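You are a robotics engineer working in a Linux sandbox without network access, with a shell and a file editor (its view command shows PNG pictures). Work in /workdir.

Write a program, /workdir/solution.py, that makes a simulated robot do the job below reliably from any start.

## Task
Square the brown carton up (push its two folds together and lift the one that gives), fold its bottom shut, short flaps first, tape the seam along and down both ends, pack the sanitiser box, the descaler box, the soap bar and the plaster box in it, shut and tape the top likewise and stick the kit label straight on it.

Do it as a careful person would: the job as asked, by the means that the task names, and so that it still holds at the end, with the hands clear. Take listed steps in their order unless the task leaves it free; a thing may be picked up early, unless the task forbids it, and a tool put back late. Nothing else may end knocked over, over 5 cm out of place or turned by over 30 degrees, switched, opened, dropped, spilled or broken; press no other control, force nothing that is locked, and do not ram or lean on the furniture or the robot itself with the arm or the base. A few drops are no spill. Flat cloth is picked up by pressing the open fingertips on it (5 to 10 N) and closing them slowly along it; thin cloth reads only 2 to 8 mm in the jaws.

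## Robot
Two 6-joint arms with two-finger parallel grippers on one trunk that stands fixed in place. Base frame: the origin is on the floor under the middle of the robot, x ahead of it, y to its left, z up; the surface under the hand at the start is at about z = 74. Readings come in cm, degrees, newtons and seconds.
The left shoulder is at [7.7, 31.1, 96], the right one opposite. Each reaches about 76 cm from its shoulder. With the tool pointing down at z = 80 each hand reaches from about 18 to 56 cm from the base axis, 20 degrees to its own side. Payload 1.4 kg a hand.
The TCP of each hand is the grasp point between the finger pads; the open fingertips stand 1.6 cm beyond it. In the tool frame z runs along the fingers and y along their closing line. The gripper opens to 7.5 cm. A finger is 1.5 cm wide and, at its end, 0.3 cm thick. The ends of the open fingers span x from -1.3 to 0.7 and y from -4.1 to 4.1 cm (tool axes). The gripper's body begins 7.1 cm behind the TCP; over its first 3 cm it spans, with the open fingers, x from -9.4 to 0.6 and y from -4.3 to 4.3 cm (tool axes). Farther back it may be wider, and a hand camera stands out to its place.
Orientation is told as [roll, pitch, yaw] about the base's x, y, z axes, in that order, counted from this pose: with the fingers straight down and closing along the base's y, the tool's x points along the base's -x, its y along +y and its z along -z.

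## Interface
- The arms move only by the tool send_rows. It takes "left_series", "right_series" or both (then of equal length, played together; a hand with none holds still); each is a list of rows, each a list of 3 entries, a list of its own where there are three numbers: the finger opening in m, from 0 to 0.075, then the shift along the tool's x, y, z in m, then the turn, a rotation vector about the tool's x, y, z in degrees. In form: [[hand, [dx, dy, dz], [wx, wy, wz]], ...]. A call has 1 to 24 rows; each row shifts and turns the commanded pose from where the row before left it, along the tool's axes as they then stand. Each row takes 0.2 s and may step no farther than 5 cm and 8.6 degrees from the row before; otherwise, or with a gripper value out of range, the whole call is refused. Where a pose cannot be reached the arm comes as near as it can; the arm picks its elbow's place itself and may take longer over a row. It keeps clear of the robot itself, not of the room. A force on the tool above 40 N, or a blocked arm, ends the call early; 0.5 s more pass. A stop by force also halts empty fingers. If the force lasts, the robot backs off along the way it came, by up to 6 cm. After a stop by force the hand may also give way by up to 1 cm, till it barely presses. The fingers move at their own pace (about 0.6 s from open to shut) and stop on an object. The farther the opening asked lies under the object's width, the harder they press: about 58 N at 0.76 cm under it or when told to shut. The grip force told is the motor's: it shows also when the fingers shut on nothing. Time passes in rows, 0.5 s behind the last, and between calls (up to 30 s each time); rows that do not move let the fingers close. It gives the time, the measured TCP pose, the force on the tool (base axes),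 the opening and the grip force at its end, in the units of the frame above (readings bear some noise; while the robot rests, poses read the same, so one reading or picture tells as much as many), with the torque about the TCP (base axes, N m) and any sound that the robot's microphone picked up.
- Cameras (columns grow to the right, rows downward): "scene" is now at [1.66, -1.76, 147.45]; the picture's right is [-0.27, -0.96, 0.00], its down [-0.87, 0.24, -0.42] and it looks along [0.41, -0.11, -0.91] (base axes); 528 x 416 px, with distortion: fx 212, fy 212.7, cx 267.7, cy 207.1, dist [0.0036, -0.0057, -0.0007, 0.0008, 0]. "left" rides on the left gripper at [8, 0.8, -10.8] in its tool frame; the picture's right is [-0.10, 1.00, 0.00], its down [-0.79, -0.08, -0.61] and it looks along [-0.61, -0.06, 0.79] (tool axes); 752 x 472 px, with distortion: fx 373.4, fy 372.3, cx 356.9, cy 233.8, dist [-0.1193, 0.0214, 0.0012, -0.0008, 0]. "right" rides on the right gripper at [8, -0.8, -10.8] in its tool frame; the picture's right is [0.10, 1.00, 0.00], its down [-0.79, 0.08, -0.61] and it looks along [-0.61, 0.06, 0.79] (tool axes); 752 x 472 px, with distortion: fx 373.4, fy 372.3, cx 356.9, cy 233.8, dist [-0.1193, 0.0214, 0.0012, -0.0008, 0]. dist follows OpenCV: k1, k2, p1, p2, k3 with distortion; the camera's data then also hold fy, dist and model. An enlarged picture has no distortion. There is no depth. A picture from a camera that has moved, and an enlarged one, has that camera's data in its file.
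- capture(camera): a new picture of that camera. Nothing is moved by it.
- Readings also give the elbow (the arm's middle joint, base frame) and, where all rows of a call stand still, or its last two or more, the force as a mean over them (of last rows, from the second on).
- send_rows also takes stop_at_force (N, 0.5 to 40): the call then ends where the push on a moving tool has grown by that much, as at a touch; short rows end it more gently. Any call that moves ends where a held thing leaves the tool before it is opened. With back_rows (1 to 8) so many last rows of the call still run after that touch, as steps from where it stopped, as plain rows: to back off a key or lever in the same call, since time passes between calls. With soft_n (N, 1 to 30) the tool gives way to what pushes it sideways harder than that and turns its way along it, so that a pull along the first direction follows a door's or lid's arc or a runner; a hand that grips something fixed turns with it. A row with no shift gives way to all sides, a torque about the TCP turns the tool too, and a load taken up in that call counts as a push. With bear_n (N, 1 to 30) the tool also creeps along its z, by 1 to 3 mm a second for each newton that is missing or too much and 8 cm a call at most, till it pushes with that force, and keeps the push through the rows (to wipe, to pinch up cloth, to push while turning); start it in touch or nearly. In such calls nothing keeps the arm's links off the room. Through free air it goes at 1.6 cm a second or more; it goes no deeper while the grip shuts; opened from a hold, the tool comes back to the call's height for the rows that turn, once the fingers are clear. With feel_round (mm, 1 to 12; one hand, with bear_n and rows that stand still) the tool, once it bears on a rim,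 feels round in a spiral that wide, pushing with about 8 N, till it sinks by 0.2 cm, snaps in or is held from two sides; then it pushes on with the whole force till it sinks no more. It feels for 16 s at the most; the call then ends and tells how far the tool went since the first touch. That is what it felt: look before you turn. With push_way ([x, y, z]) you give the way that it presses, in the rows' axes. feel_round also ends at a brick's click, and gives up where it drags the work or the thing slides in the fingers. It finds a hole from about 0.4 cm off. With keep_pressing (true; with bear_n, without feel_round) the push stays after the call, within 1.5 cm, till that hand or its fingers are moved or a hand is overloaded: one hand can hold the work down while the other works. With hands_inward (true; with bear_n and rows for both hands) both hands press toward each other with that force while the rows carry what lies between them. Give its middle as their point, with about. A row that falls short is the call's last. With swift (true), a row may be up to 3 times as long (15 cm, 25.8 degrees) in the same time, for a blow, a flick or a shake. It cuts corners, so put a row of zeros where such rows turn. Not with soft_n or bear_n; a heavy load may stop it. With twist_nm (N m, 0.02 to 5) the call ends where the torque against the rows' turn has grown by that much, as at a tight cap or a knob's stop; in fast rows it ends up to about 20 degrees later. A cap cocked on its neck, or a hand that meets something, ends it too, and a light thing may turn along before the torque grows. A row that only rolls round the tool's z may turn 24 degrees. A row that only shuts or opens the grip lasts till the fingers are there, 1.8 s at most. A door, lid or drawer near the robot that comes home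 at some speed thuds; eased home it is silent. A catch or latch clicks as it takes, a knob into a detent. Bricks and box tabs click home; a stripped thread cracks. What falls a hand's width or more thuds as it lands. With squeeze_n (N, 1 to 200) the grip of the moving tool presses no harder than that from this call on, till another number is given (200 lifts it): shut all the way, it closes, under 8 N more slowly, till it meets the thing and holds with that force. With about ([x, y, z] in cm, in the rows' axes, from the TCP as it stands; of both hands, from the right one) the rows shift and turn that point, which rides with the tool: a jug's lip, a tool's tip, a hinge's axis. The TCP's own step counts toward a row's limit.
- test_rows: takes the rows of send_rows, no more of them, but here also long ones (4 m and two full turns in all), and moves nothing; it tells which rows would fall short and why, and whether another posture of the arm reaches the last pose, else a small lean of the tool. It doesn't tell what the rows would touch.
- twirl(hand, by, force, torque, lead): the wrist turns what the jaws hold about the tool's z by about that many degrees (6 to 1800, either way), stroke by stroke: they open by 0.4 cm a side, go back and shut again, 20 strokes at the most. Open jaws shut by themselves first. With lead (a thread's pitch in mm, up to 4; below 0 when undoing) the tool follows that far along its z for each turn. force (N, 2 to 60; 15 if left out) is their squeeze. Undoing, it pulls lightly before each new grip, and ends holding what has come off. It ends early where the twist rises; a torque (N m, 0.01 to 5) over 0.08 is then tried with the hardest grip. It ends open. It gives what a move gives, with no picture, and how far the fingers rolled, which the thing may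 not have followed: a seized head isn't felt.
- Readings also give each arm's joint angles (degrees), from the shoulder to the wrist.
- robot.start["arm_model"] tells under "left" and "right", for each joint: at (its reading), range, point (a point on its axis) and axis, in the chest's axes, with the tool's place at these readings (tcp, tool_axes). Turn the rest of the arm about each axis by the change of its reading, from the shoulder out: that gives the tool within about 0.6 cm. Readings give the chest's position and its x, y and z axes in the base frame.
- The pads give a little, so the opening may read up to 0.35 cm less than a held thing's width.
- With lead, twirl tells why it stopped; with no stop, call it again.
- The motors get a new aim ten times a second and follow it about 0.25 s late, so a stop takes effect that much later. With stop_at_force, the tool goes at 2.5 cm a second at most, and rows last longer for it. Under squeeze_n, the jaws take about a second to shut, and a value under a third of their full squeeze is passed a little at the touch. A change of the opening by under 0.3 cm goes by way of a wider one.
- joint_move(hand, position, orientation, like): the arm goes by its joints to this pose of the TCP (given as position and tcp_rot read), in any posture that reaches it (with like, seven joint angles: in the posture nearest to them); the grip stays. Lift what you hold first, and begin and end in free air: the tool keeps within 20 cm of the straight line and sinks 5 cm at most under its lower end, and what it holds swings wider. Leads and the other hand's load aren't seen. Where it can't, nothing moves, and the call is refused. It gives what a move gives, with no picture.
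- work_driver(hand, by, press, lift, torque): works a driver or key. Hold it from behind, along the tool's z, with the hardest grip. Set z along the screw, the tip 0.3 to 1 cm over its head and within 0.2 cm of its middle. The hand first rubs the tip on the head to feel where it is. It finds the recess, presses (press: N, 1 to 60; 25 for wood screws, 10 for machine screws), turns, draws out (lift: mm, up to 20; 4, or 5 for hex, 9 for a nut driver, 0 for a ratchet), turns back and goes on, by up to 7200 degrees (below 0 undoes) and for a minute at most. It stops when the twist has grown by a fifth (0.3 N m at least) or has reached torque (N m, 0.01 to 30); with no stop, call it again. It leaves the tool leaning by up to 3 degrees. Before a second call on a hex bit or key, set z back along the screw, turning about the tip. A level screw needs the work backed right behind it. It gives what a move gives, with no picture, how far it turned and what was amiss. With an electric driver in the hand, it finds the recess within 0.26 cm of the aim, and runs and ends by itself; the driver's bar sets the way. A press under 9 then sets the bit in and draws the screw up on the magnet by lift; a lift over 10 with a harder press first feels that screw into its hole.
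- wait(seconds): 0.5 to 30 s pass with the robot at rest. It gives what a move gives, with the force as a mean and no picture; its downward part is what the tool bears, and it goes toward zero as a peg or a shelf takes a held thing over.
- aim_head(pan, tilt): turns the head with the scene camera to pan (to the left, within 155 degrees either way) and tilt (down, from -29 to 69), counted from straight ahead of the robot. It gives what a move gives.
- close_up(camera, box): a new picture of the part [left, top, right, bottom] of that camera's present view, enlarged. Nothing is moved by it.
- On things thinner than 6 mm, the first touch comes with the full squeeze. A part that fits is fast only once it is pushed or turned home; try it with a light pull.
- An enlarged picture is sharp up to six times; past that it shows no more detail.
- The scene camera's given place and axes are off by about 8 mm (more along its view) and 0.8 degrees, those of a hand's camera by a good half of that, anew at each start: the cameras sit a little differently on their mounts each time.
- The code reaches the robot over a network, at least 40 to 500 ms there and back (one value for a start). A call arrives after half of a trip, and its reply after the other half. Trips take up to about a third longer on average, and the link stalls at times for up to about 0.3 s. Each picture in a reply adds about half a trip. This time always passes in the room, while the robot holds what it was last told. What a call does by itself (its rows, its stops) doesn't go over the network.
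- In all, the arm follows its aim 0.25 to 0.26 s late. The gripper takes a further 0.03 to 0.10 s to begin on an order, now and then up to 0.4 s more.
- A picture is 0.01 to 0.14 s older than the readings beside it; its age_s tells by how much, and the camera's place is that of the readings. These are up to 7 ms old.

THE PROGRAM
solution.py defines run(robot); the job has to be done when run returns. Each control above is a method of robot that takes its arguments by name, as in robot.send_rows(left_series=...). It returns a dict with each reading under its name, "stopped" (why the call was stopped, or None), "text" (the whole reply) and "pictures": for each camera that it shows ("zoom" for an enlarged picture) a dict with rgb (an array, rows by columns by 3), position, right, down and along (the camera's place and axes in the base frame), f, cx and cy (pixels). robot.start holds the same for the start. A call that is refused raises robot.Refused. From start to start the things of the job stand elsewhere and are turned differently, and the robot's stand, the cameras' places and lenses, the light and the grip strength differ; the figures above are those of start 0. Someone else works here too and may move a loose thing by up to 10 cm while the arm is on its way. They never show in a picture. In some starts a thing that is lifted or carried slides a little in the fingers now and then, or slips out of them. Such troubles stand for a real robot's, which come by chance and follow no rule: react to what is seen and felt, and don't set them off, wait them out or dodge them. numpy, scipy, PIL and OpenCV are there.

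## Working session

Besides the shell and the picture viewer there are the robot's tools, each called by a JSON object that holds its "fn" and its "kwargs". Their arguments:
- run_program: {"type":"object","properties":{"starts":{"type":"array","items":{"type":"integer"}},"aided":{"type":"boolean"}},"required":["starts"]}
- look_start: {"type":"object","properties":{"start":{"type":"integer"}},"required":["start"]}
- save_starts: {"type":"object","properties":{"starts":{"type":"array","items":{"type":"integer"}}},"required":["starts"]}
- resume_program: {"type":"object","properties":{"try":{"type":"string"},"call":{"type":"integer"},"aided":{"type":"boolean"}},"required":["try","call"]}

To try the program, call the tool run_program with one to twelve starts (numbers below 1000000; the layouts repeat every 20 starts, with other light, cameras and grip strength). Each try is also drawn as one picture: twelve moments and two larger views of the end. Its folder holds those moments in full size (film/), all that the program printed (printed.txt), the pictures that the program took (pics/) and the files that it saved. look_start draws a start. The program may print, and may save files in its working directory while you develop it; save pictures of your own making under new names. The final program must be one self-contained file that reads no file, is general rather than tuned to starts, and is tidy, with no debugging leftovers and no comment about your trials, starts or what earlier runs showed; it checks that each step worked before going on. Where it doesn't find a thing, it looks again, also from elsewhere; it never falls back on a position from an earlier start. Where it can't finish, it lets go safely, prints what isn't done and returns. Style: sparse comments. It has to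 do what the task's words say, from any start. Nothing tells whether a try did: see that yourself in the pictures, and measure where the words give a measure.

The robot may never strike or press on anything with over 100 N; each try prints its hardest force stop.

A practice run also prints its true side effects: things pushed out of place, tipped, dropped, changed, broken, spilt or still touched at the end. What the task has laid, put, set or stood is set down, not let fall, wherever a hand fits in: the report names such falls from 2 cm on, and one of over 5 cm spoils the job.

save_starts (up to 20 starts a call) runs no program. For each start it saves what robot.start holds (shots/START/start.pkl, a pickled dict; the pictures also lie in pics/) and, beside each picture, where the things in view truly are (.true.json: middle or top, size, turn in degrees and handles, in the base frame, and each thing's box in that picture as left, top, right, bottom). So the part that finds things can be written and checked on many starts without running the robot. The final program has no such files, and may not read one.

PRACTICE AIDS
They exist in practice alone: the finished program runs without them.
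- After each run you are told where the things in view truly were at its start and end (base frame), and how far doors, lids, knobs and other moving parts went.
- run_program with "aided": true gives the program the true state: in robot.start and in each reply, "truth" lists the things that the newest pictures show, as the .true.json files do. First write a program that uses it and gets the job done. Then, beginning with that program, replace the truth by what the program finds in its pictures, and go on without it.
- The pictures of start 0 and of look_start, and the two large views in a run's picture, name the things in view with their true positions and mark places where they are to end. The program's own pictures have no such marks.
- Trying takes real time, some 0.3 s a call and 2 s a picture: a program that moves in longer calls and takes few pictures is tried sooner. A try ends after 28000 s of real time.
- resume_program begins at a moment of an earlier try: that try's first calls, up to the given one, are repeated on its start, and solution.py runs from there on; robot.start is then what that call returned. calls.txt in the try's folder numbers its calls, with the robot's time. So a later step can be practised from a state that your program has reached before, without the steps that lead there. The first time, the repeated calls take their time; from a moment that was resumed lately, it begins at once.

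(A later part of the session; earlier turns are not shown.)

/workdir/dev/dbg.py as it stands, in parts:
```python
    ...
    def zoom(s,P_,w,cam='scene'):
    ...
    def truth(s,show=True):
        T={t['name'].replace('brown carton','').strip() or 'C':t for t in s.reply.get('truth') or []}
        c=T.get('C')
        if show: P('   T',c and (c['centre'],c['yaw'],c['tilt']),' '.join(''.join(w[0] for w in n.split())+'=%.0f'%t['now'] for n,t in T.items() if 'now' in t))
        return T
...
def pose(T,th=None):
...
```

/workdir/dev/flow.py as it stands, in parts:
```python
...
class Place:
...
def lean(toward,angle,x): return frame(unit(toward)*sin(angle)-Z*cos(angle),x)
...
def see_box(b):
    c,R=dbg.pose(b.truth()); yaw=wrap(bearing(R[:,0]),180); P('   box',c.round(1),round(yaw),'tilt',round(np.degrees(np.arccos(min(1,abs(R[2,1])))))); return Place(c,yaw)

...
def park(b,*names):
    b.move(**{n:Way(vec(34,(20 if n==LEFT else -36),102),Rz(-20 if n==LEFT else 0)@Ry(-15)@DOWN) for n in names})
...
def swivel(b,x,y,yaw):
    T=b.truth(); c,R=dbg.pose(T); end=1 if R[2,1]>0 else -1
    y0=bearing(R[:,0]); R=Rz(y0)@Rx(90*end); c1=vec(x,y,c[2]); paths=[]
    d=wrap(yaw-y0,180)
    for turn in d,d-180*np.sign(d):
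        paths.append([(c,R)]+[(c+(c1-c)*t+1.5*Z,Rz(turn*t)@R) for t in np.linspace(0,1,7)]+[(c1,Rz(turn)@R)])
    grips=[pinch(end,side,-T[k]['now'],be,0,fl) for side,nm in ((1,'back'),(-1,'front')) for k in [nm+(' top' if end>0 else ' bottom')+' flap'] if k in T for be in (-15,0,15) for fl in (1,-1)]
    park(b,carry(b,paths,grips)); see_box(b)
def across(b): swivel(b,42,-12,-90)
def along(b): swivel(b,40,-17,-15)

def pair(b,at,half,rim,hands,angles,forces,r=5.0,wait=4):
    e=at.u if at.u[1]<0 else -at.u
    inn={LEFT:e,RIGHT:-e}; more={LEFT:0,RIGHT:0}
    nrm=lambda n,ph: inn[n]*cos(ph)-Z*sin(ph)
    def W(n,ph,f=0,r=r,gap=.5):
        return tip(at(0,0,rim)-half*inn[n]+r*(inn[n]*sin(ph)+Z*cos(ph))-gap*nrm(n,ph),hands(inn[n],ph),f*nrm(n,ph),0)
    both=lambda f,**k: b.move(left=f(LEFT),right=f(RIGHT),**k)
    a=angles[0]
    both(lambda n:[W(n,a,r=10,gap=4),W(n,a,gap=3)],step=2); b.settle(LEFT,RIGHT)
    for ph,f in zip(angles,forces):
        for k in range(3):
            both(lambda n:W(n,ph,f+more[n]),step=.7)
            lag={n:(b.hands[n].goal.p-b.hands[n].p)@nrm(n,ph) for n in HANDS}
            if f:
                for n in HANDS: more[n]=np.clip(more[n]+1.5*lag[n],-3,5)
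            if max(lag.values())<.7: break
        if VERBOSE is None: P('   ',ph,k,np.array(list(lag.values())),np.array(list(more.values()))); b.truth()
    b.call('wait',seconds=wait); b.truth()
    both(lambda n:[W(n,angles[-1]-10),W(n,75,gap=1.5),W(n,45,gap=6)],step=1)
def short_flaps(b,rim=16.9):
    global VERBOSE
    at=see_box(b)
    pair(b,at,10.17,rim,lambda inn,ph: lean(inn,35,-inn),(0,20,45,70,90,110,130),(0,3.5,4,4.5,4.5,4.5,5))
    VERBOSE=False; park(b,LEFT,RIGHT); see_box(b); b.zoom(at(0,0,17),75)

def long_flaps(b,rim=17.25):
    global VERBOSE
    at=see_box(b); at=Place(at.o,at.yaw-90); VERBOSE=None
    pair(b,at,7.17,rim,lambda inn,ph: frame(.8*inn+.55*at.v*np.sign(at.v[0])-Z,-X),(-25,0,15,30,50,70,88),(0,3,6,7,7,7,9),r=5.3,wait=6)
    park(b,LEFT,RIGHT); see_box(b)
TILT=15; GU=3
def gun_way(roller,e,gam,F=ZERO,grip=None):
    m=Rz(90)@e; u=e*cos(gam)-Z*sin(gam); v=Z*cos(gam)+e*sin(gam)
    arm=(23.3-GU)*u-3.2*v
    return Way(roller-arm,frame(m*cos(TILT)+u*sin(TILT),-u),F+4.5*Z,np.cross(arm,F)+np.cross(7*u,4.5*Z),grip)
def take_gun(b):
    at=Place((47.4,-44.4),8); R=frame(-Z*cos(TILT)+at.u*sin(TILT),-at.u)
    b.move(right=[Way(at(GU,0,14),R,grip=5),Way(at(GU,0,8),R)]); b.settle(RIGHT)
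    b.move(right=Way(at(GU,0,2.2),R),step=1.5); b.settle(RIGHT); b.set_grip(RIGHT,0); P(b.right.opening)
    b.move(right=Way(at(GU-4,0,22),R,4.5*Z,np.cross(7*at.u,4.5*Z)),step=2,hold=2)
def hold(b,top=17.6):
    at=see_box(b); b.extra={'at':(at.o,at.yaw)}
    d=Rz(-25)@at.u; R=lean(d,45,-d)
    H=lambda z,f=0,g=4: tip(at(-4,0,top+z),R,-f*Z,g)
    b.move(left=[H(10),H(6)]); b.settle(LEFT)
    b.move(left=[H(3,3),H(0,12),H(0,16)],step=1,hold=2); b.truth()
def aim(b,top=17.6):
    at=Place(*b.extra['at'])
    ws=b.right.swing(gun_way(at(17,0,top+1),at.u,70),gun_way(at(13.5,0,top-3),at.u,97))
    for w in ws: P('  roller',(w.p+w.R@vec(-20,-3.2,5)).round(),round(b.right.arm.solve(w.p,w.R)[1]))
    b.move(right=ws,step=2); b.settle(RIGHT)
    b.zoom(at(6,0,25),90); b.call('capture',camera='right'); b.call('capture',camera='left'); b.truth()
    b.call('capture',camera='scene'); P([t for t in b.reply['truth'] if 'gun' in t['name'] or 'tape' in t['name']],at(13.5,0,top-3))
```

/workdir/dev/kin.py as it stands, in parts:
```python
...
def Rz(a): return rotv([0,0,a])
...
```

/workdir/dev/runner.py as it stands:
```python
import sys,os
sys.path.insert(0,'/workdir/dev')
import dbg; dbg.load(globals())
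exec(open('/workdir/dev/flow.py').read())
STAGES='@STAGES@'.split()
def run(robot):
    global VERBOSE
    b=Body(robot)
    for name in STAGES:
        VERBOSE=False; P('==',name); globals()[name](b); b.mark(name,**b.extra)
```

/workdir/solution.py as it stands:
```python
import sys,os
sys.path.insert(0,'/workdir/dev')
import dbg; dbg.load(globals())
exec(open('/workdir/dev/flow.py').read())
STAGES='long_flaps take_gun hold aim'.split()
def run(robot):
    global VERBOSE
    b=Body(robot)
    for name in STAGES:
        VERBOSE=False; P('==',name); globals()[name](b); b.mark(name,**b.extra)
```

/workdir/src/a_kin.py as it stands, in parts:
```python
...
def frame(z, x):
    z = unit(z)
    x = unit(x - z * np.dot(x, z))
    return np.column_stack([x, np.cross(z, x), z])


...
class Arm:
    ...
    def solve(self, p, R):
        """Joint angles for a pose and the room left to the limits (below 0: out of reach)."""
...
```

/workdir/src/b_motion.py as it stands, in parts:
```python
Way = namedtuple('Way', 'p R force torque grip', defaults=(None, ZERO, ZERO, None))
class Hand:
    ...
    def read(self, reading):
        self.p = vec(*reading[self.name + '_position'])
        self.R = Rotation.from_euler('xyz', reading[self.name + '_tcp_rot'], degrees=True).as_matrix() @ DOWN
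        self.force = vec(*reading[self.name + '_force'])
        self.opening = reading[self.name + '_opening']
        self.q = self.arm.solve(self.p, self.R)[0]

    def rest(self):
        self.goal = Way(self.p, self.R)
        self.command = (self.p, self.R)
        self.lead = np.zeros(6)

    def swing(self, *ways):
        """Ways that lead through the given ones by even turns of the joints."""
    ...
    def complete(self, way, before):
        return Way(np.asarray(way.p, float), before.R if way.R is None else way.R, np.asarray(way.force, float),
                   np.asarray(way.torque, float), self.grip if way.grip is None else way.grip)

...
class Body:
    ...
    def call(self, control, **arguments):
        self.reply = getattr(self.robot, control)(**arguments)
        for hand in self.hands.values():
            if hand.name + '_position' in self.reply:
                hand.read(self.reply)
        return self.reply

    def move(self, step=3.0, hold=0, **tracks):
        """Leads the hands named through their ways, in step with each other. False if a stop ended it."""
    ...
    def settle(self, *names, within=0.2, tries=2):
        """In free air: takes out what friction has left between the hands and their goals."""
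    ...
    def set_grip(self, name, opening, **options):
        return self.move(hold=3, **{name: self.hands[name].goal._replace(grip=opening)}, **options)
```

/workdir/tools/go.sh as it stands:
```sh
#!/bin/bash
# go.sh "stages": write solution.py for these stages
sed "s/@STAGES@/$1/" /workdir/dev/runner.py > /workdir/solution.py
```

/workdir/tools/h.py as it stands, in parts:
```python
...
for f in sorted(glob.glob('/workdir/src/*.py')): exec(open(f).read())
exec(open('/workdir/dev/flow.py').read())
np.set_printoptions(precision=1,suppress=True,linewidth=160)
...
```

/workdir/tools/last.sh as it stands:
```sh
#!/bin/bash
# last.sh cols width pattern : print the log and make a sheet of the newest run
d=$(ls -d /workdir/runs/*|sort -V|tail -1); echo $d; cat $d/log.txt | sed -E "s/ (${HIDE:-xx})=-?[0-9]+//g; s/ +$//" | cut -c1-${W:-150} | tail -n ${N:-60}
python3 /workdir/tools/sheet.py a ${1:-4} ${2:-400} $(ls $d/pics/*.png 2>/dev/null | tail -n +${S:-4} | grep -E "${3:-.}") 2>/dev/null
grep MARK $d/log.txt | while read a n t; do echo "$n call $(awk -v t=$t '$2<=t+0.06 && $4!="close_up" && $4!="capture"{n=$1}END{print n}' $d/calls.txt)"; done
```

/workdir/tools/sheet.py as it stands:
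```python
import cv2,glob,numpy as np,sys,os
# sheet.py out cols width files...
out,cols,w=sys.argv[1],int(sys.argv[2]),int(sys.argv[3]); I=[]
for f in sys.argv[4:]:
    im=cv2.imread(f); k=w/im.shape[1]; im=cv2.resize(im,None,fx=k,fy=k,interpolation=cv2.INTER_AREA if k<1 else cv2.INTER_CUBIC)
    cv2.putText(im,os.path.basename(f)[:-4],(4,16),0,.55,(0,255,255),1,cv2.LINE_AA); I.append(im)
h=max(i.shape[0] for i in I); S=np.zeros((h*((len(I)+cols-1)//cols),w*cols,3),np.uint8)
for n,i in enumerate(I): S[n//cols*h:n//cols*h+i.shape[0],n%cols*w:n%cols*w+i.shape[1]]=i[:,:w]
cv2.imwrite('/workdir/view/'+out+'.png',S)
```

View /workdir/view/a.png

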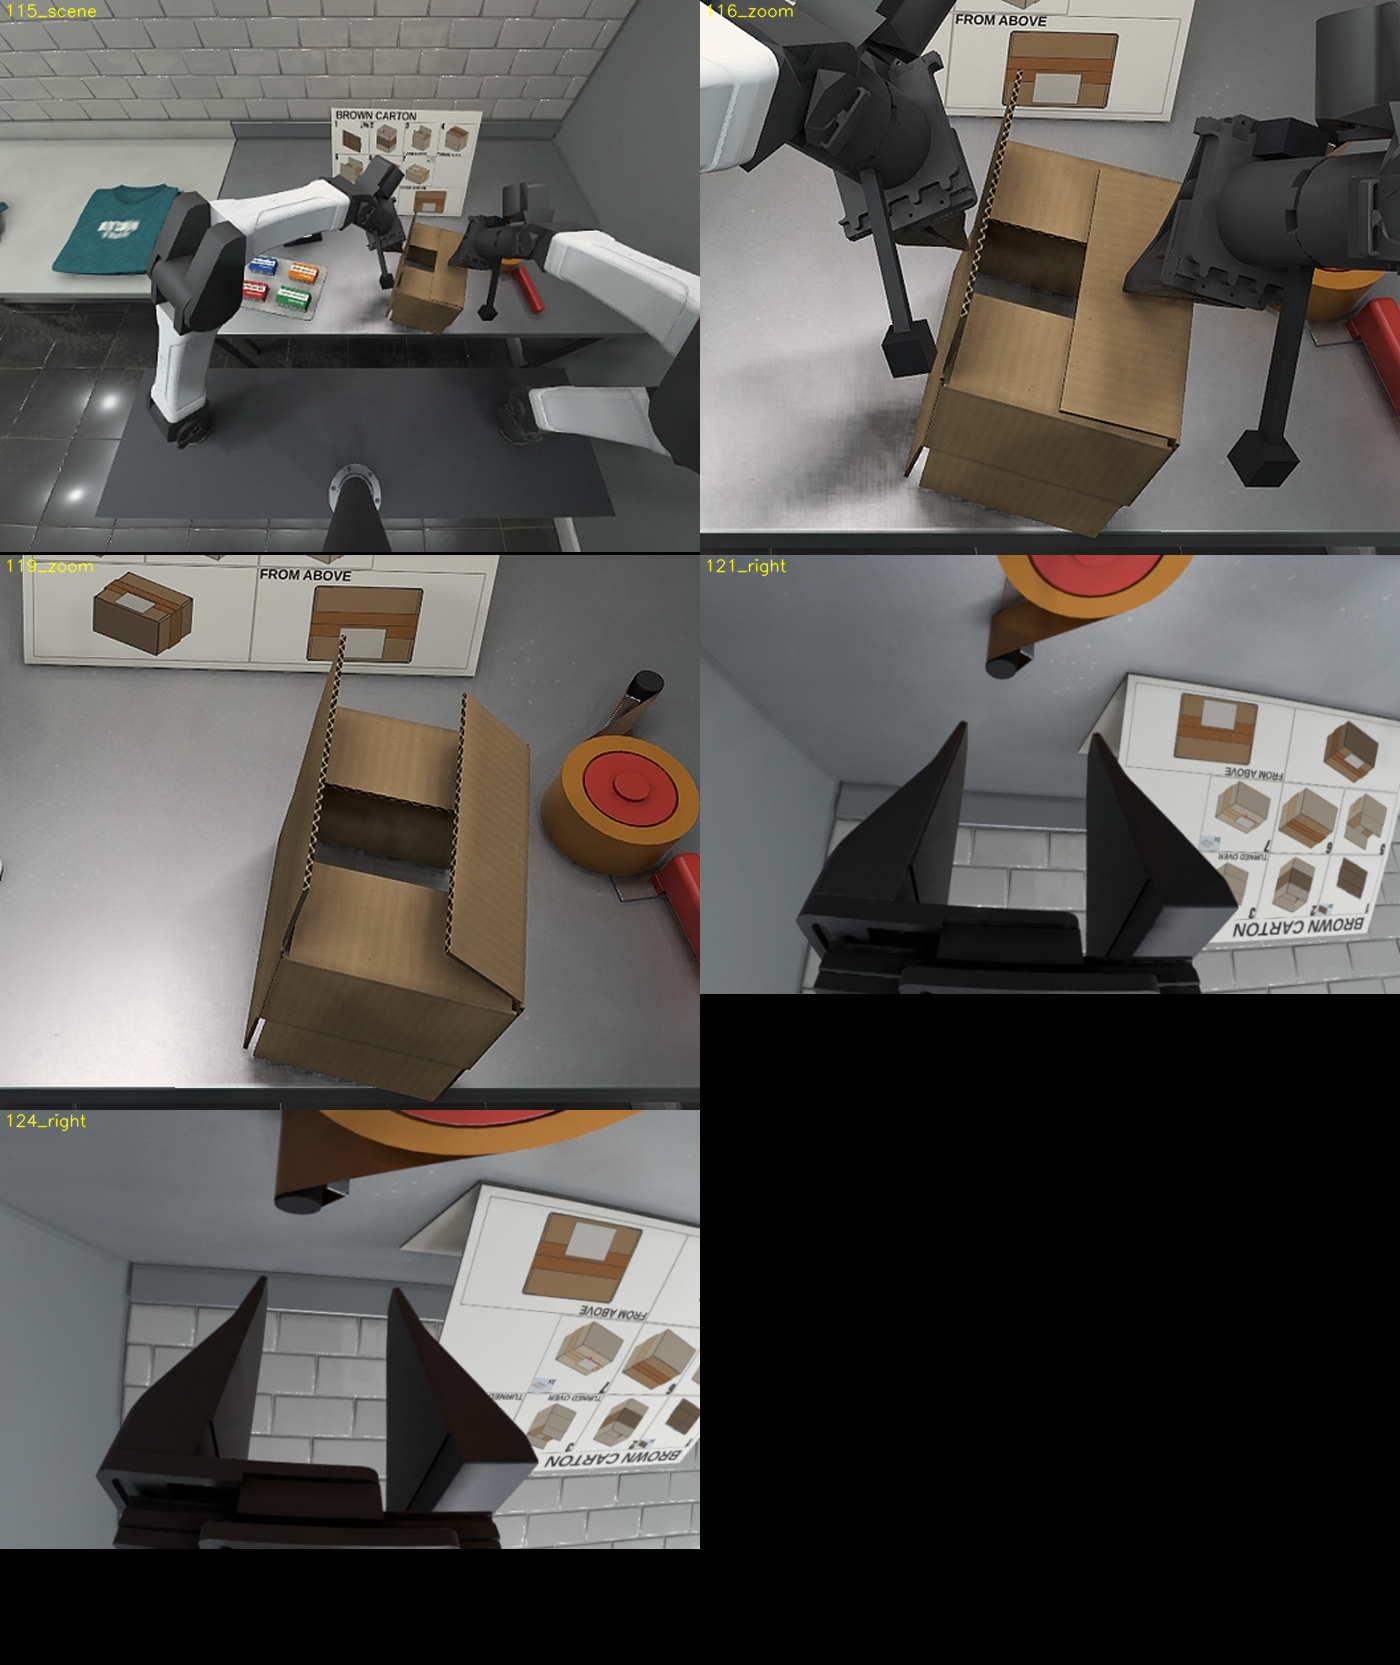

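```bash
cd /workdir && sed -i '2a rm -f /workdir/view/a.png' tools/last.sh
python3 - <<'E'
s=open('/workdir/dev/flow.py').read()
a=s.index('def pair('); e=s.index('def short_flaps')
s=s[:a]+'''def pair(b,at,half,rim,hands,angles,forces,r=5.3,wait=4):
    e=at.u if at.u[1]<0 else -at.u
    inn={LEFT:e,RIGHT:-e}
    nrm=lambda n,ph: inn[n]*cos(ph)-Z*sin(ph)
    def W(n,ph,f=0,r=r,gap=.5):
        return tip(at(0,0,rim)-half*inn[n]+r*(inn[n]*sin(ph)+Z*cos(ph))-gap*nrm(n,ph),hands(inn[n],ph),f*nrm(n,ph),0)
    a=angles[0]
    b.move(**{n:b.hands[n].swing(W(n,a,r=10,gap=4)) for n in HANDS})
    for n,o in (RIGHT,LEFT),(LEFT,RIGHT):
        b.move(**{n:W(n,a,gap=3),o:W(o,0,r=0,gap=4)},step=2); b.settle(LEFT,RIGHT)
        b.move(**{n:[W(n,ph,f) for ph,f in zip(angles,forces)],o:[W(o,0,max(0,f*cos(ph)) if ph<50 else 0,r=0) for ph,f in zip(angles,forces)]},step=.7)
        b.call('wait',seconds=wait); b.truth()
        b.move(**{n:[W(n,angles[-1]-10),W(n,75,gap=1.5),W(n,40,gap=4)],o:W(o,0,r=0,gap=4)},step=1.5)
        b.move(**{n:W(n,0,r=6,gap=4),o:W(o,0,r=6,gap=5)})
'''+s[e:]
s=s.replace("(0,20,45,70,90,110,130),(0,3.5,4,4.5,4.5,4.5,5))","(-10,0,20,45,70,90,110,130),(0,0,3.5,4,4.5,4.5,4.5,5))")
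s=s.replace("def along(b): swivel(b,40,-17,-15)","def along(b): swivel(b,40,-13,-35)")
a=s.index('def long_flaps(')
s=s[:a]+'''def long_flaps(b,rim=17.25):
    at=see_box(b); at=Place(at.o,at.yaw-90); e=at.v*np.sign(at.v[0])
    def hands(inn,ph):
        return frame(.6*inn+(.7 if inn[1]<0 else .2)*e-Z,-e if inn[1]<0 else -X)
    pair(b,at,7.17,rim,hands,(-25,0,15,30,50,70,88),(0,1,6,7,7,7,9),wait=3)
    park(b,LEFT,RIGHT); see_box(b)
TILT=15; GU=4
def gun_way(roller,e,gam,F=ZERO,grip=None):
    m=Rz(90)@e; u=e*cos(gam)-Z*sin(gam); v=Z*cos(gam)+e*sin(gam)
    arm=(23.3-GU)*u-3.2*v
    return Way(roller-arm,frame(m*cos(TILT)+u*sin(TILT),u),F+4.5*Z,np.cross(arm,F)+np.cross(6*u,4.5*Z),grip)
def lying(at,z,sx,load=0,grip=None):
    t=TILT if sx>0 else 10
    return Way(at(GU if sx>0 else 2,0,2.2+z),frame(-Z*cos(t)+at.u*sin(t),sx*at.u),load*4.5*Z,load*np.cross(7*at.u,4.5*Z),grip)
def grab(b,at,sx):
    b.move(right=b.right.swing(lying(at,12,sx,grip=5),lying(at,6,sx))); b.settle(RIGHT)
    b.move(right=lying(at,0,sx),step=1.5); b.settle(RIGHT); b.set_grip(RIGHT,0); P('   grip',b.right.opening)
def drop(b,at,sx):
    b.move(right=lying(at,2,sx,1),step=1.5); b.settle(RIGHT)
    b.move(right=[lying(at,0,sx,1),lying(at,0,sx)],step=.7,hold=1); b.set_grip(RIGHT,5)
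    b.move(right=lying(at,10,sx))
HOME=Place((47.4,-44.4),8); REST=Place((47,-54),65)
def take_gun(b):
    grab(b,HOME,-1); b.move(right=lying(HOME,3,-1,1),step=1.5); b.move(right=lying(REST,3,-1,1),step=2); drop(b,REST,-1)
    grab(b,REST,1); b.move(right=lying(REST,22,1,1),step=2,hold=2)
def hold(b,top=17.6):
    at=see_box(b); b.extra={'at':(at.o,at.yaw)}
    d=Rz(-15)@at.u; R=lean(d,45,-d)
    H=lambda z,f=0,g=6: tip(at(-4,0,top+z),R,-f*Z,g)
    b.move(left=b.left.swing(H(10),H(6))); b.settle(LEFT)
    b.move(left=[H(3,3),H(0,12),H(0,16)],step=1,hold=2); b.truth()
def aim(b,top=17.6):
    at=Place(*b.extra['at'])
    ws=b.right.swing(gun_way(at(17,-2,top+1),at.u,80),gun_way(at(14,0,top-3),at.u,100))
    if os.getcwd()=='/tmp/dry':
        for w in ws: P('  roller',(w.p+w.R@vec(18.6,-3.2,5)).round(),round(b.right.arm.solve(w.p,w.R)[1]))
    b.move(right=ws,step=2); b.settle(RIGHT)
    b.zoom(at(6,0,25),90); b.call('capture',camera='left')
    P([t for t in b.reply['truth'] if 'gun' in t['name'] or 'tape' in t['name']],at(14,0,top-3))
'''
open('/workdir/dev/flow.py','w').write(s)
E
tools/go.sh "long_flaps take_gun hold aim" && BOX=40,-13,86.2,-35,-1 python3 tools/dry.py runs/054_start2/along.pkl 2>&1 | tail -1;  grep roller /tmp/dry/log.txt | tr -d '\n' | sed 's/roller//g'; tools/go.sh "along long_flaps take_gun hold aim"
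```

```text
<run_path>.Trouble: the right hand cannot reach [ 49. -50.  98.]
```

```bash
cd /workdir && sed -i "s/lying(REST,22,1,1)/lying(REST,14,1,1)/" dev/flow.py; tools/go.sh "long_flaps take_gun hold aim" && BOX=40,-13,86.2,-35,-1 python3 tools/dry.py runs/054_start2/along.pkl 2>&1 | tail -1;  grep roller /tmp/dry/log.txt | tr -d '\n' | sed 's/roller//g'; tools/go.sh "along long_flaps take_gun hold aim"
```

```text
dry ok
   [ 52. -29.  92.] 9   [ 49. -27.  93.] 11   [ 46. -25.  93.] 14   [ 44. -25.  93.] 16   [ 42. -25.  92.] 19   [ 42. -26.  90.] 22   [ 42. -27.  89.] 25   [ 44. -28.  88.] 28   [ 47. -29.  88.] 32   [ 50. -29.  89.] 36   [ 54. -29.  91.] 34   [ 58. -28.  94.] 30   [ 57. -26.  90.] 27   [ 57. -25.  88.] 24
```

```bash
cd /workdir && sed -i "s/ws=b.right.swing(gun_way(at(17,-2,top+1),at.u,80),/ws=b.right.swing(lying(Place((52,-52),140),15,1,1),gun_way(at(22,-7,top-3),at.u,105),/" dev/flow.py; tools/go.sh "long_flaps take_gun hold aim" && BOX=40,-13,86.2,-35,-1 python3 tools/dry.py runs/054_start2/along.pkl 2>&1 | tail -1;  grep roller /tmp/dry/log.txt | tr -d '\n' | sed 's/roller//g'; tools/go.sh "along long_flaps take_gun hold aim"
```

```text
<run_path>.Trouble: the right hand cannot reach [ 49. -49.  91.]
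   [ 50. -30.  90.] 3   [ 46. -29.  89.] -1   [ 41. -29.  89.] -5   [ 37. -30.  89.] -9   [ 33. -32.  89.] -12   [ 30. -34.  89.] -16   [ 32. -39.  91.] -27   [ 29. -37.  88.] -15   [ 32. -37.  86.] -10   [ 36. -38.  84.] -6   [ 41. -38.  83.] -2   [ 46. -37.  83.] -2   [ 52. -36.  84.] -2   [ 59. -35.  87.] -5   [ 59. -34.  87.] -1   [ 59. -32.  88.] 1   [ 59. -31.  88.] 4   [ 59. -30.  88.] 9   [ 59. -28.  88.] 15   [ 58. -26.  88.] 23   [ 57. -25.  88.] 24
```

```bash
cd /workdir && python3 - <<'E'
s=open('/workdir/dev/flow.py').read()
s=s.replace("    ws=b.right.swing(lying(Place((52,-52),140),15,1,1),gun_way(at(22,-7,top-3),at.u,105),gun_way(at(14,0,top-3),at.u,100))",
"""    w=gun_way(at(15,0,top-3),at.u,100); q=b.right.arm.solve(w.p,w.R)[0]; p,R=b.right.arm.pose(q-vec(20,0,0,0,0,0))
    ws=b.right.swing(w._replace(p=p,R=R),w)""").replace("at(14,0,top-3))\n","at(15,0,top-3))\n")
open('/workdir/dev/flow.py','w').write(s)
E
tools/go.sh "long_flaps take_gun hold aim" && BOX=40,-13,86.2,-35,-1 python3 tools/dry.py runs/054_start2/along.pkl 2>&1 | tail -1;  grep roller /tmp/dry/log.txt | tr -d '\n' | sed 's/roller//g'; tools/go.sh "along long_flaps take_gun hold aim"
```

```text
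dry ok
   [ 52. -30.  92.] 8   [ 50. -29.  93.] 10   [ 48. -29.  93.] 12   [ 46. -30.  92.] 13   [ 45. -31.  91.] 15   [ 44. -32.  89.] 17   [ 45. -34.  88.] 19   [ 46. -36.  87.] 21   [ 49. -39.  86.] 24   [ 52. -41.  86.] 26   [ 56. -43.  88.] 24   [ 58. -34.  88.] 24   [ 57. -25.  88.] 24
```

{"fn": "resume_program", "kwargs": {"try": "053_start2", "call": 65, "aided": true}}

```text
start 2: the program ran to its end; ended at 273 s after 63 calls; force stops 0; side effects: kit carton back bottom is still touched; kit carton front bottom is still touched; picture: runs/056_start2/film.png
truly, at the start (base frame, cm): brown carton middle [46.9, -7.4, 74.2], turned -81.0 degrees; sanitiser box middle [36.3, 16.4, 76.6], turned 75.0 degrees; brown carton inside top [42.5, -8.2, 81.3], turned -81.0 degrees; descaler box middle [38.9, 28.1, 76.3], turned 80.0 degrees; soap bar middle [44.5, 14.5, 76.1], turned 75.0 degrees; plaster box middle [47.1, 26.3, 76.2], turned 80.0 degrees; kit label middle [57.5, 16.2, 81.5], turned -77.0 degrees; brown carton left bottom flap middle [38.2, -5.8, 74.8], turned to 0.0 degrees (shut 90.0, open 0.0); brown carton front bottom flap middle [38.4, -8.9, 74.2], turned to 0.0 degrees (shut 90.0, open 0.0); brown carton left wall middle [46.4, -4.5, 74.8], turned to 2.0 degrees (shut 90.0, open 0.0); brown carton back bottom flap middle [40.7, -22.7, 75.1], turned to 0.0 degrees (shut 90.0, open 0.0); brown carton back wall middle [49.2, -21.2, 75.1], turned to 178.0 degrees (shut 90.0, open 0.0); brown carton left top flap middle [54.5, -3.1, 74.8], turned to 0.0 degrees (shut 90.0, open 0.0); stores board middle [41.7, 21.3, 74.4], turned 77.0 degrees; brown carton front top flap middle [55.4, -6.0, 74.2], turned to 0.0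 degrees (shut 90.0, open 0.0); brown carton back top flap middle [57.7, -19.8, 75.1], turned to 0.0 degrees (shut 90.0, open 0.0)
truly, at the end (base frame, cm): brown carton middle [36.3, -20.8, 86.1], turned -26.0 degrees; sanitiser box middle [36.3, 16.4, 76.6], turned 75.0 degrees; brown carton inside top [39.5, -14.4, 90.6], turned -26.0 degrees; kit label middle [57.5, 16.2, 81.5], turned -77.0 degrees; brown carton left bottom flap middle [33.8, -11.7, 90.8], turned to 90.0 degrees (shut 90.0, open 0.0); brown carton front bottom flap middle [37.9, -17.6, 91.3], turned to 88.5 degrees (shut 90.0, open 0.0); brown carton back bottom flap middle [41.7, -11.5, 91.2], turned to 90.3 degrees (shut 90.0, open 0.0); brown carton left wall middle [30.7, -10.0, 86.1], turned to 87.2 degrees (shut 90.0, open 0.0); brown carton right bottom flap middle [45.8, -17.4, 90.8], turned to 90.0 degrees (shut 90.0, open 0.0); brown carton back wall middle [43.3, -8.3, 86.1], turned to 92.8 degrees (shut 90.0, open 0.0); brown carton left top flap middle [30.7, -10.0, 77.9], turned to 0.1 degrees (shut 90.0, open 0.0); brown carton back top flap middle [43.3, -8.3, 77.5], turned to 1.2 degrees (shut 90.0, open 0.0); carton leaflet middle [77.4, -14.3, 87.3], turned -92.0 degrees; red tape gun middle [47.1, -44.1, 76.9], turned 5.0 degrees; stores board middle [41.7, 21.3, 74.4], turned 77.0 degrees; label feeder middle [61.2, 17.0, 77.7], turned -77.0 degrees
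truly, parts that move: brown carton left bottom flap turns from 90 (shut) to 0 (open) degrees: 0 at the start, 0 to 90.3 on the way, 90 at the end; brown carton front bottom flap turns from 90 (shut) to 0 (open) degrees: 0 at the start, -1.9 to 90.3 on the way, 88.5 at the end; brown carton left wall turns from 90 (shut) to 0 (open) degrees: 2 at the start, 2 to 89.2 on the way, 87.2 at the end; brown carton back bottom flap turns from 90 (shut) to 0 (open) degrees: 0 at the start, -22.7 to 90.4 on the way, 90.3 at the end; brown carton back wall turns from 90 (shut) to 0 (open) degrees: 178 at the start, 90.8 to 178 on the way, 92.8 at the end; brown carton left top flap turns from 90 (shut) to 0 (open) degrees: 0 at the start, 0 to 0.1 on the way, 0.1 at the end; brown carton front top flap turns from 90 (shut) to 0 (open) degrees: 0 at the start, -0.3 to 4.9 on the way, 0 at the end; brown carton back top flap turns from 90 (shut) to 0 (open) degrees: 0 at the start, -0.9 to 7.2 on the way, 1.2 at the end
```

```bash
cd /workdir && S=1 W=500 HIDE="bw|.tf|.w|[lr]bf" tools/last.sh 3 460
```

```text
/workdir/runs/056_start2
resumed /workdir/runs/053_start2/states.pkl
== along
   T ([34.8, -11.9, 86.1], -91.0, 90) fbf=-1 bbf=-23
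   carry right 8 0 0
   T ([34.8, -11.9, 86.1], -91.0, 90) fbf=-1 bbf=-23
   T ([34.5, -11.9, 86.1], -91.0, 90) fbf=-1 bbf=-23
   T ([35.6, -18.7, 87.9], -34.0, 90) fbf=-2 bbf=-23
   T ([35.4, -18.8, 86.2], -34.0, 90) fbf=-2 bbf=-23
   T ([35.4, -18.8, 86.1], -34.0, 90) fbf=-2 bbf=-23
   box [ 39.6 -13.   86.1] -35 tilt 0
MARK along 169.5
== long_flaps
   T ([35.4, -18.8, 86.1], -34.0, 90) fbf=-2 bbf=-23
   box [ 39.6 -13.   86.1] -35 tilt 0
   T ([36.6, -19.6, 86.1], -29.0, 90) fbf=90 bbf=-13
   T ([36.6, -19.9, 86.1], -28.0, 90) bbf=90 fbf=51
   T ([36.2, -21.0, 86.1], -26.0, 90) fbf=51 bbf=51
   box [ 39.6 -14.7  86.1] -27 tilt 0
MARK long_flaps 208.7
== take_gun
   grip 0.0
   grip 0.02
MARK take_gun 249.4
== hold
   T ([36.2, -21.0, 86.1], -26.0, 90) bbf=51 fbf=51
   box [ 39.7 -14.7  86.1] -27 tilt 0
   T ([36.3, -20.8, 86.1], -26.0, 90) fbf=88 bbf=90
MARK hold 257.4
== aim
[{'name': 'red tape gun', 'centre': [47.1, -44.1, 76.9], 'size': [30.7, 12.5, 5.8], 'yaw': 5.0, 'tilt': 0, 'foot_top_z': [74.0, 79.8], 'handles': [[37.9, -46.6, 76.9]]}] [ 53.02 -21.63  88.6 ]
MARK aim 273.2
along call 77
long_flaps call 94
take_gun call 117
hold call 120
aim call 125
```

```bash
cd /workdir && sed -i "s/HOME=Place((47.4,-44.4),8); REST=Place((47,-54),65)/HOME=Place((38.3,-47.4),8); REST=Place((41,-55),60)/" dev/flow.py; tools/go.sh "take_gun hold aim" && BOX=39.7,-14.7,86.2,-27,-1 python3 tools/dry.py runs/056_start2/long_flaps.pkl 2>&1 | tail -1;  grep roller /tmp/dry/log.txt | tr -d '\n' | sed 's/roller//g'
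```

```text
dry ok
   [ 48. -32.  92.] 19   [ 46. -30.  93.] 22   [ 44. -30.  93.] 21   [ 42. -30.  93.] 19   [ 41. -31.  92.] 19   [ 41. -32.  90.] 18   [ 41. -34.  89.] 17   [ 43. -36.  87.] 16   [ 45. -38.  86.] 15   [ 49. -40.  86.] 14   [ 53. -42.  86.] 13   [ 57. -43.  88.] 12   [ 59. -37.  88.] 12   [ 59. -31.  88.] 12   [ 59. -24.  88.] 12
```

{"fn": "resume_program", "kwargs": {"try": "056_start2", "call": 94, "aided": true}}

```text
start 2: the program ran to its end; ended at 273 s after 35 calls; force stops 0; side effects: kit carton back bottom is still touched; kit carton front bottom is still touched; picture: runs/057_start2/film.png
truly, at the start (base frame, cm): brown carton middle [46.9, -7.4, 74.2], turned -81.0 degrees; sanitiser box middle [36.3, 16.4, 76.6], turned 75.0 degrees; brown carton inside top [42.5, -8.2, 81.3], turned -81.0 degrees; descaler box middle [38.9, 28.1, 76.3], turned 80.0 degrees; soap bar middle [44.5, 14.5, 76.1], turned 75.0 degrees; plaster box middle [47.1, 26.3, 76.2], turned 80.0 degrees; kit label middle [57.5, 16.2, 81.5], turned -77.0 degrees; brown carton left bottom flap middle [38.2, -5.8, 74.8], turned to 0.0 degrees (shut 90.0, open 0.0); brown carton front bottom flap middle [38.4, -8.9, 74.2], turned to 0.0 degrees (shut 90.0, open 0.0); brown carton left wall middle [46.4, -4.5, 74.8], turned to 2.0 degrees (shut 90.0, open 0.0); brown carton back bottom flap middle [40.7, -22.7, 75.1], turned to 0.0 degrees (shut 90.0, open 0.0); brown carton back wall middle [49.2, -21.2, 75.1], turned to 178.0 degrees (shut 90.0, open 0.0); brown carton left top flap middle [54.5, -3.1, 74.8], turned to 0.0 degrees (shut 90.0, open 0.0); stores board middle [41.7, 21.3, 74.4], turned 77.0 degrees; brown carton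 front top flap middle [55.4, -6.0, 74.2], turned to 0.0 degrees (shut 90.0, open 0.0); brown carton back top flap middle [57.7, -19.8, 75.1], turned to 0.0 degrees (shut 90.0, open 0.0)
truly, at the end (base frame, cm): brown carton middle [36.2, -20.6, 86.1], turned -28.0 degrees; sanitiser box middle [36.3, 16.4, 76.6], turned 75.0 degrees; brown carton inside top [39.6, -14.3, 90.6], turned -28.0 degrees; kit label middle [57.5, 16.2, 81.5], turned -77.0 degrees; brown carton left bottom flap middle [34.0, -11.5, 90.8], turned to 90.0 degrees (shut 90.0, open 0.0); brown carton front bottom flap middle [37.9, -17.5, 91.3], turned to 88.5 degrees (shut 90.0, open 0.0); brown carton back bottom flap middle [41.9, -11.5, 91.2], turned to 90.3 degrees (shut 90.0, open 0.0); brown carton left wall middle [31.0, -9.6, 86.1], turned to 87.2 degrees (shut 90.0, open 0.0); brown carton right bottom flap middle [45.8, -17.5, 90.8], turned to 90.0 degrees (shut 90.0, open 0.0); brown carton back wall middle [43.6, -8.3, 86.1], turned to 92.8 degrees (shut 90.0, open 0.0); brown carton left top flap middle [31.0, -9.6, 77.9], turned to 0.1 degrees (shut 90.0, open 0.0); brown carton back top flap middle [43.6, -8.4, 77.5], turned to 1.3 degrees (shut 90.0, open 0.0); carton leaflet middle [77.4, -14.3, 87.3], turned -92.0 degrees; red tape gun middle [47.2, -44.2, 76.9], turned 4.0 degrees; stores board middle [41.7, 21.3, 74.4], turned 77.0 degrees; label feeder middle [61.2, 17.0, 77.7], turned -77.0 degrees
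truly, parts that move: brown carton left bottom flap turns from 90 (shut) to 0 (open) degrees: 0 at the start, 0 to 90.3 on the way, 90 at the end; brown carton front bottom flap turns from 90 (shut) to 0 (open) degrees: 0 at the start, -1.9 to 90.3 on the way, 88.5 at the end; brown carton left wall turns from 90 (shut) to 0 (open) degrees: 2 at the start, 2 to 89 on the way, 87.2 at the end; brown carton back bottom flap turns from 90 (shut) to 0 (open) degrees: 0 at the start, -22.7 to 90.4 on the way, 90.3 at the end; brown carton back wall turns from 90 (shut) to 0 (open) degrees: 178 at the start, 91 to 178 on the way, 92.8 at the end; brown carton left top flap turns from 90 (shut) to 0 (open) degrees: 0 at the start, 0 to 0.1 on the way, 0.1 at the end; brown carton front top flap turns from 90 (shut) to 0 (open) degrees: 0 at the start, -0.4 to 3.2 on the way, -0.2 at the end; brown carton back top flap turns from 90 (shut) to 0 (open) degrees: 0 at the start, -1 to 7.7 on the way, 1.3 at the end
```

```bash
cd /workdir && S=2 W=500 HIDE="bw|.tf|.w|[lr]bf" tools/last.sh 2 560
```

```text
/workdir/runs/057_start2
resumed /workdir/runs/056_start2/states.pkl
== take_gun
   grip 0.01
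   grip 0.02
MARK take_gun 250.0
== hold
   T ([36.1, -20.8, 86.1], -28.0, 90) fbf=51 bbf=51
   box [ 39.8 -14.6  86.1] -29 tilt 0
   T ([36.2, -20.6, 86.1], -28.0, 90) fbf=88 bbf=90
MARK hold 258.0
== aim
[{'name': 'red tape gun', 'centre': [47.2, -44.2, 76.9], 'size': [30.7, 12.5, 5.8], 'yaw': 4.0, 'tilt': 0, 'foot_top_z': [74.0, 79.8], 'handles': [[38.0, -46.6, 76.9]]}] [ 52.85 -21.98  88.6 ]
MARK aim 273.1
take_gun call 118
hold call 121
aim call 126
```

```bash
cd /workdir && python3 - <<'E'
s=open('/workdir/src/b_motion.py').read()
s=s.replace('''        return Way(np.asarray(way.p, float), before.R if way.R is None else way.R, np.asarray(way.force, float),
                   np.asarray(way.torque, float), self.grip if way.grip is None else way.grip)''','''        return Way(np.asarray(way.p, float), before.R if way.R is None else way.R, np.asarray(way.force, float),
                   np.asarray(way.torque, float), before.grip if way.grip is None else way.grip)''')
s=s.replace("self.goal = Way(self.p, self.R)\n","self.goal = Way(self.p, self.R, grip=self.grip)\n")
open('/workdir/src/b_motion.py','w').write(s)
E
BOX=39.7,-14.7,86.2,-27,-1 python3 tools/dry.py runs/056_start2/long_flaps.pkl 2>&1 | tail -1; grep grip /tmp/dry/log.txt
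```

```text
dry ok
   grip 0.0
   grip 0.0
```

{"fn": "resume_program", "kwargs": {"try": "056_start2", "call": 94, "aided": true}}

```text
start 2: the program ran to its end; ended at 270 s after 32 calls; force stops 0; side effects: kit carton back bottom is still touched; kit carton front bottom is still touched; kit gun is still touched; picture: runs/058_start2/film.png
truly, at the start (base frame, cm): brown carton middle [46.9, -7.4, 74.2], turned -81.0 degrees; sanitiser box middle [36.3, 16.4, 76.6], turned 75.0 degrees; brown carton inside top [42.5, -8.2, 81.3], turned -81.0 degrees; descaler box middle [38.9, 28.1, 76.3], turned 80.0 degrees; soap bar middle [44.5, 14.5, 76.1], turned 75.0 degrees; plaster box middle [47.1, 26.3, 76.2], turned 80.0 degrees; kit label middle [57.5, 16.2, 81.5], turned -77.0 degrees; brown carton left bottom flap middle [38.2, -5.8, 74.8], turned to 0.0 degrees (shut 90.0, open 0.0); brown carton front bottom flap middle [38.4, -8.9, 74.2], turned to 0.0 degrees (shut 90.0, open 0.0); brown carton left wall middle [46.4, -4.5, 74.8], turned to 2.0 degrees (shut 90.0, open 0.0); brown carton back bottom flap middle [40.7, -22.7, 75.1], turned to 0.0 degrees (shut 90.0, open 0.0); brown carton back wall middle [49.2, -21.2, 75.1], turned to 178.0 degrees (shut 90.0, open 0.0); brown carton left top flap middle [54.5, -3.1, 74.8], turned to 0.0 degrees (shut 90.0, open 0.0); stores board middle [41.7, 21.3, 74.4], turned 77.0 degrees; brown carton front top flap middle [55.4, -6.0, 74.2], turned to 0.0 degrees (shut 90.0, open 0.0); brown carton back top flap middle [57.7, -19.8, 75.1], turned to 0.0 degrees (shut 90.0, open 0.0)
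truly, at the end (base frame, cm): brown carton middle [36.2, -20.7, 86.1], turned -28.0 degrees; sanitiser box middle [36.3, 16.4, 76.6], turned 75.0 degrees; brown carton inside top [39.6, -14.3, 90.6], turned -28.0 degrees; kit label middle [57.5, 16.2, 81.5], turned -77.0 degrees; brown carton left bottom flap middle [34.0, -11.5, 90.8], turned to 90.0 degrees (shut 90.0, open 0.0); brown carton front bottom flap middle [37.9, -17.5, 91.3], turned to 88.5 degrees (shut 90.0, open 0.0); brown carton back bottom flap middle [41.9, -11.5, 91.2], turned to 90.3 degrees (shut 90.0, open 0.0); red tape gun middle [59.1, -26.1, 102.0], turned 129.0 degrees; brown carton left wall middle [30.9, -9.7, 86.1], turned to 87.2 degrees (shut 90.0, open 0.0); brown carton right bottom flap middle [45.8, -17.5, 90.8], turned to 90.0 degrees (shut 90.0, open 0.0); brown carton back wall middle [43.6, -8.3, 86.1], turned to 92.8 degrees (shut 90.0, open 0.0); brown carton left top flap middle [31.0, -9.7, 77.9], turned to 0.1 degrees (shut 90.0, open 0.0); brown carton back top flap middle [43.6, -8.4, 77.5], turned to 1.2 degrees (shut 90.0, open 0.0); carton leaflet middle [77.4, -14.3, 87.3], turned -92.0 degrees; stores board middle [41.7, 21.3, 74.4], turned 77.0 degrees; label feeder middle [61.2, 17.0, 77.7], turned -77.0 degrees
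truly, parts that move: brown carton left bottom flap turns from 90 (shut) to 0 (open) degrees: 0 at the start, 0 to 90 on the way, 90 at the end; brown carton front bottom flap turns from 90 (shut) to 0 (open) degrees: 0 at the start, 0 to 88.5 on the way, 88.5 at the end; brown carton left wall turns from 90 (shut) to 0 (open) degrees: 2 at the start, 2 to 87.2 on the way, 87.2 at the end; brown carton back bottom flap turns from 90 (shut) to 0 (open) degrees: 0 at the start, 0 to 90.3 on the way, 90.3 at the end; brown carton back wall turns from 90 (shut) to 0 (open) degrees: 178 at the start, 92.8 to 178 on the way, 92.8 at the end; brown carton left top flap turns from 90 (shut) to 0 (open) degrees: 0 at the start, 0 to 0.1 on the way, 0.1 at the end; brown carton front top flap turns from 90 (shut) to 0 (open) degrees: 0 at the start, -0.2 to 2 on the way, -0.2 at the end; brown carton back top flap turns from 90 (shut) to 0 (open) degrees: 0 at the start, 0 to 1.2 on the way, 1.2 at the end
```

```bash
cd /workdir && S=2 W=500 HIDE="bw|.tf|.w|[lr]bf" tools/last.sh 2 560
```

```text
/workdir/runs/058_start2
resumed /workdir/runs/056_start2/states.pkl
== take_gun
   grip 2.18
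   grip 2.2
MARK take_gun 247.2
== hold
   T ([36.1, -20.8, 86.1], -28.0, 90) bbf=51 fbf=51
   box [ 39.8 -14.7  86.1] -30 tilt 0
   T ([36.2, -20.7, 86.1], -28.0, 90) fbf=88 bbf=90
MARK hold 255.1
== aim
[{'name': 'red tape gun', 'centre': [59.1, -26.1, 102.0], 'size': [30.7, 12.5, 5.8], 'yaw': 129.0, 'tilt': 94, 'foot_top_z': [85.7, 118.3], 'handles': [[58.6, -26.5, 111.5]]}] [ 52.8  -22.12  88.6 ]
MARK aim 270.2
take_gun call 115
hold call 118
aim call 123
```

View /workdir/view/a.png

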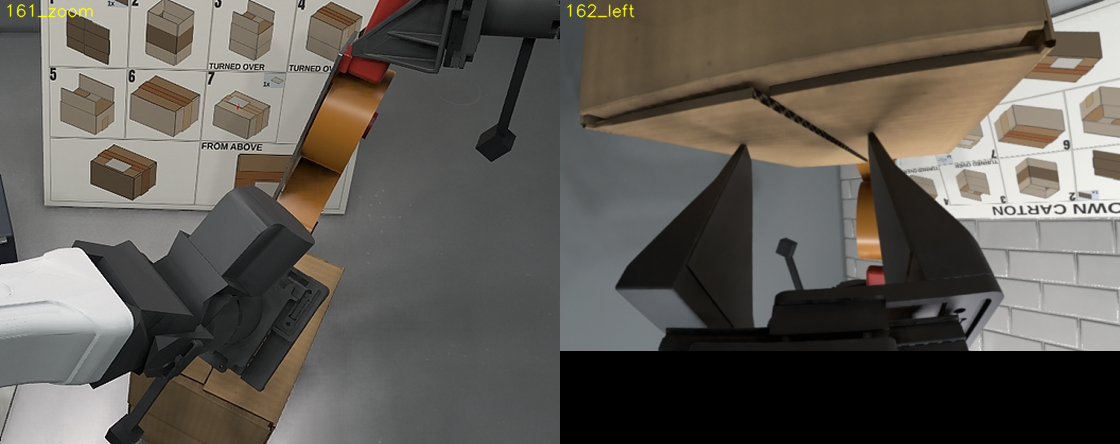

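```bash
cd /workdir && cat >> dev/flow.py <<'E'
def tape1(b,top=17.4):
    global VERBOSE
    at=Place((39.6,-14.3),-29); e=at.u; b.extra={'at':(at.o,at.yaw)}; VERBOSE=True
    G=lambda a,z,gam,F=ZERO: gun_way(at(a,-.5,top+z),e,gam,F)
    b.move(right=[G(11.7,-3.5,100),G(11.6,-3.5,100,-4*e)],step=1,hold=4); b.call('capture',camera='left')
    b.move(right=[G(11.6,0,100,-4*e+2*Z)],step=.6)
    b.move(right=[G(10.35+1.3*cos(a),1.3*sin(a),100,-(e*cos(a)+Z*sin(a))*5+2*(Z*cos(a)-e*sin(a))) for a in (30,60,90)],step=.6)
    b.move(right=[G(5,1.3,95,-8*Z-2*e)],step=.6); b.call('capture',camera='left'); b.truth()
    R=frame(-.8*at.v+.5*e-Z,-e)
    b.move(left=[b.left.goal._replace(force=ZERO,torque=ZERO),Way(b.left.goal.p+5*Z+3*at.v)],step=1.5)
    b.move(left=[tip(at(-1,5.5,top+4),R,g=0),tip(at(-1,5.5,top),R),tip(at(-1,5.5,top),R,-12*Z)],step=1.5); b.truth(); b.zoom(at(6,0,20),60)
def tape2(b,top=17.4):
    global VERBOSE
    at=Place(*b.extra['at']); e=at.u; VERBOSE=True
    G=lambda a,z,gam,F=ZERO: gun_way(at(a,-.5,top+z),e,gam,F)
    b.move(right=[G(-3,1.3,95,-8*Z-2*e)],step=.6)
    b.move(right=[G(-9,1.3,95,-8*Z-2*e)],step=.6)
    b.move(right=[G(-10,1.3,95,-2*e),G(-17.5,1.3,95,-2*e)],step=.6); b.truth(); b.zoom(at(-4,0,20),75)
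    b.move(right=[G(-17,-2,105,-2*e)],step=.6)
    b.move(right=[G(-16,-4,115,-3*e-2*Z)],step=.6); b.zoom(at(-4,0,20),75)
    b.move(right=[G(-20,-4,115,-2*e)],step=.6); b.zoom(at(-4,0,20),75); b.truth()
    P([t for t in b.reply['truth'] if 'tape' in t['name']])
E
tools/go.sh "tape1 tape2" && python3 tools/dry.py runs/058_start2/aim.pkl 2>&1 | tail -1
```

```text
dry ok
```

{"fn": "resume_program", "kwargs": {"try": "058_start2", "call": 123, "aided": true}}

```text
start 2: the program ran to its end; ended at 307 s after 19 calls; force stops 0; side effects: kit carton back bottom is still touched; kit gun is still touched; picture: runs/059_start2/film.png
truly, at the start (base frame, cm): brown carton middle [46.9, -7.4, 74.2], turned -81.0 degrees; sanitiser box middle [36.3, 16.4, 76.6], turned 75.0 degrees; brown carton inside top [42.5, -8.2, 81.3], turned -81.0 degrees; descaler box middle [38.9, 28.1, 76.3], turned 80.0 degrees; soap bar middle [44.5, 14.5, 76.1], turned 75.0 degrees; plaster box middle [47.1, 26.3, 76.2], turned 80.0 degrees; kit label middle [57.5, 16.2, 81.5], turned -77.0 degrees; brown carton left bottom flap middle [38.2, -5.8, 74.8], turned to 0.0 degrees (shut 90.0, open 0.0); brown carton front bottom flap middle [38.4, -8.9, 74.2], turned to 0.0 degrees (shut 90.0, open 0.0); brown carton left wall middle [46.4, -4.5, 74.8], turned to 2.0 degrees (shut 90.0, open 0.0); brown carton back bottom flap middle [40.7, -22.7, 75.1], turned to 0.0 degrees (shut 90.0, open 0.0); brown carton back wall middle [49.2, -21.2, 75.1], turned to 178.0 degrees (shut 90.0, open 0.0); brown carton left top flap middle [54.5, -3.1, 74.8], turned to 0.0 degrees (shut 90.0, open 0.0); stores board middle [41.7, 21.3, 74.4], turned 77.0 degrees; brown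 carton front top flap middle [55.4, -6.0, 74.2], turned to 0.0 degrees (shut 90.0, open 0.0); brown carton back top flap middle [57.7, -19.8, 75.1], turned to 0.0 degrees (shut 90.0, open 0.0)
truly, at the end (base frame, cm): brown carton middle [36.1, -20.6, 86.1], turned -29.0 degrees; sanitiser box middle [36.3, 16.4, 76.6], turned 75.0 degrees; brown carton inside top [39.5, -14.3, 90.6], turned -29.0 degrees; descaler box middle [38.9, 28.1, 76.3], turned 80.0 degrees; soap bar middle [44.5, 14.5, 76.1], turned 75.0 degrees; plaster box middle [47.1, 26.3, 76.2], turned 80.0 degrees; kit label middle [57.5, 16.2, 81.5], turned -77.0 degrees; brown carton back bottom flap middle [41.8, -11.4, 91.2], turned to 90.3 degrees (shut 90.0, open 0.0); brown carton back wall middle [43.5, -8.3, 86.1], turned to 92.8 degrees (shut 90.0, open 0.0); brown carton left bottom flap middle [33.9, -11.4, 90.8], turned to 90.0 degrees (shut 90.0, open 0.0); red tape gun middle [29.7, -10.0, 100.3], turned 146.0 degrees; brown carton front bottom flap middle [37.8, -17.5, 91.2], turned to 89.5 degrees (shut 90.0, open 0.0); brown carton left wall middle [30.8, -9.6, 86.1], turned to 87.2 degrees (shut 90.0, open 0.0); brown carton right wall middle [48.7, -19.3, 86.1], turned to 87.2 degrees (shut 90.0, open 0.0); brown carton back top flap middle [43.5, -8.3, 77.5], turned to 0.7 degrees (shut 90.0, open 0.0); brown carton left top flap middle [30.8, -9.6, 77.9], turned to 0.1 degrees (shut 90.0, open 0.0)
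truly, parts that move: brown carton left bottom flap turns from 90 (shut) to 0 (open) degrees: 0 at the start, 0 to 90 on the way, 90 at the end; brown carton front bottom flap turns from 90 (shut) to 0 (open) degrees: 0 at the start, 0 to 89.5 on the way, 89.5 at the end; brown carton left wall turns from 90 (shut) to 0 (open) degrees: 2 at the start, 2 to 87.2 on the way, 87.2 at the end; brown carton back bottom flap turns from 90 (shut) to 0 (open) degrees: 0 at the start, 0 to 90.3 on the way, 90.3 at the end; brown carton back wall turns from 90 (shut) to 0 (open) degrees: 178 at the start, 92.8 to 178 on the way, 92.8 at the end; brown carton left top flap turns from 90 (shut) to 0 (open) degrees: 0 at the start, 0 to 0.1 on the way, 0.1 at the end; brown carton front top flap turns from 90 (shut) to 0 (open) degrees: 0 at the start, -0.3 to 2 on the way, 0.3 at the end; brown carton back top flap turns from 90 (shut) to 0 (open) degrees: 0 at the start, -0.5 to 0.7 on the way, 0.7 at the end
```

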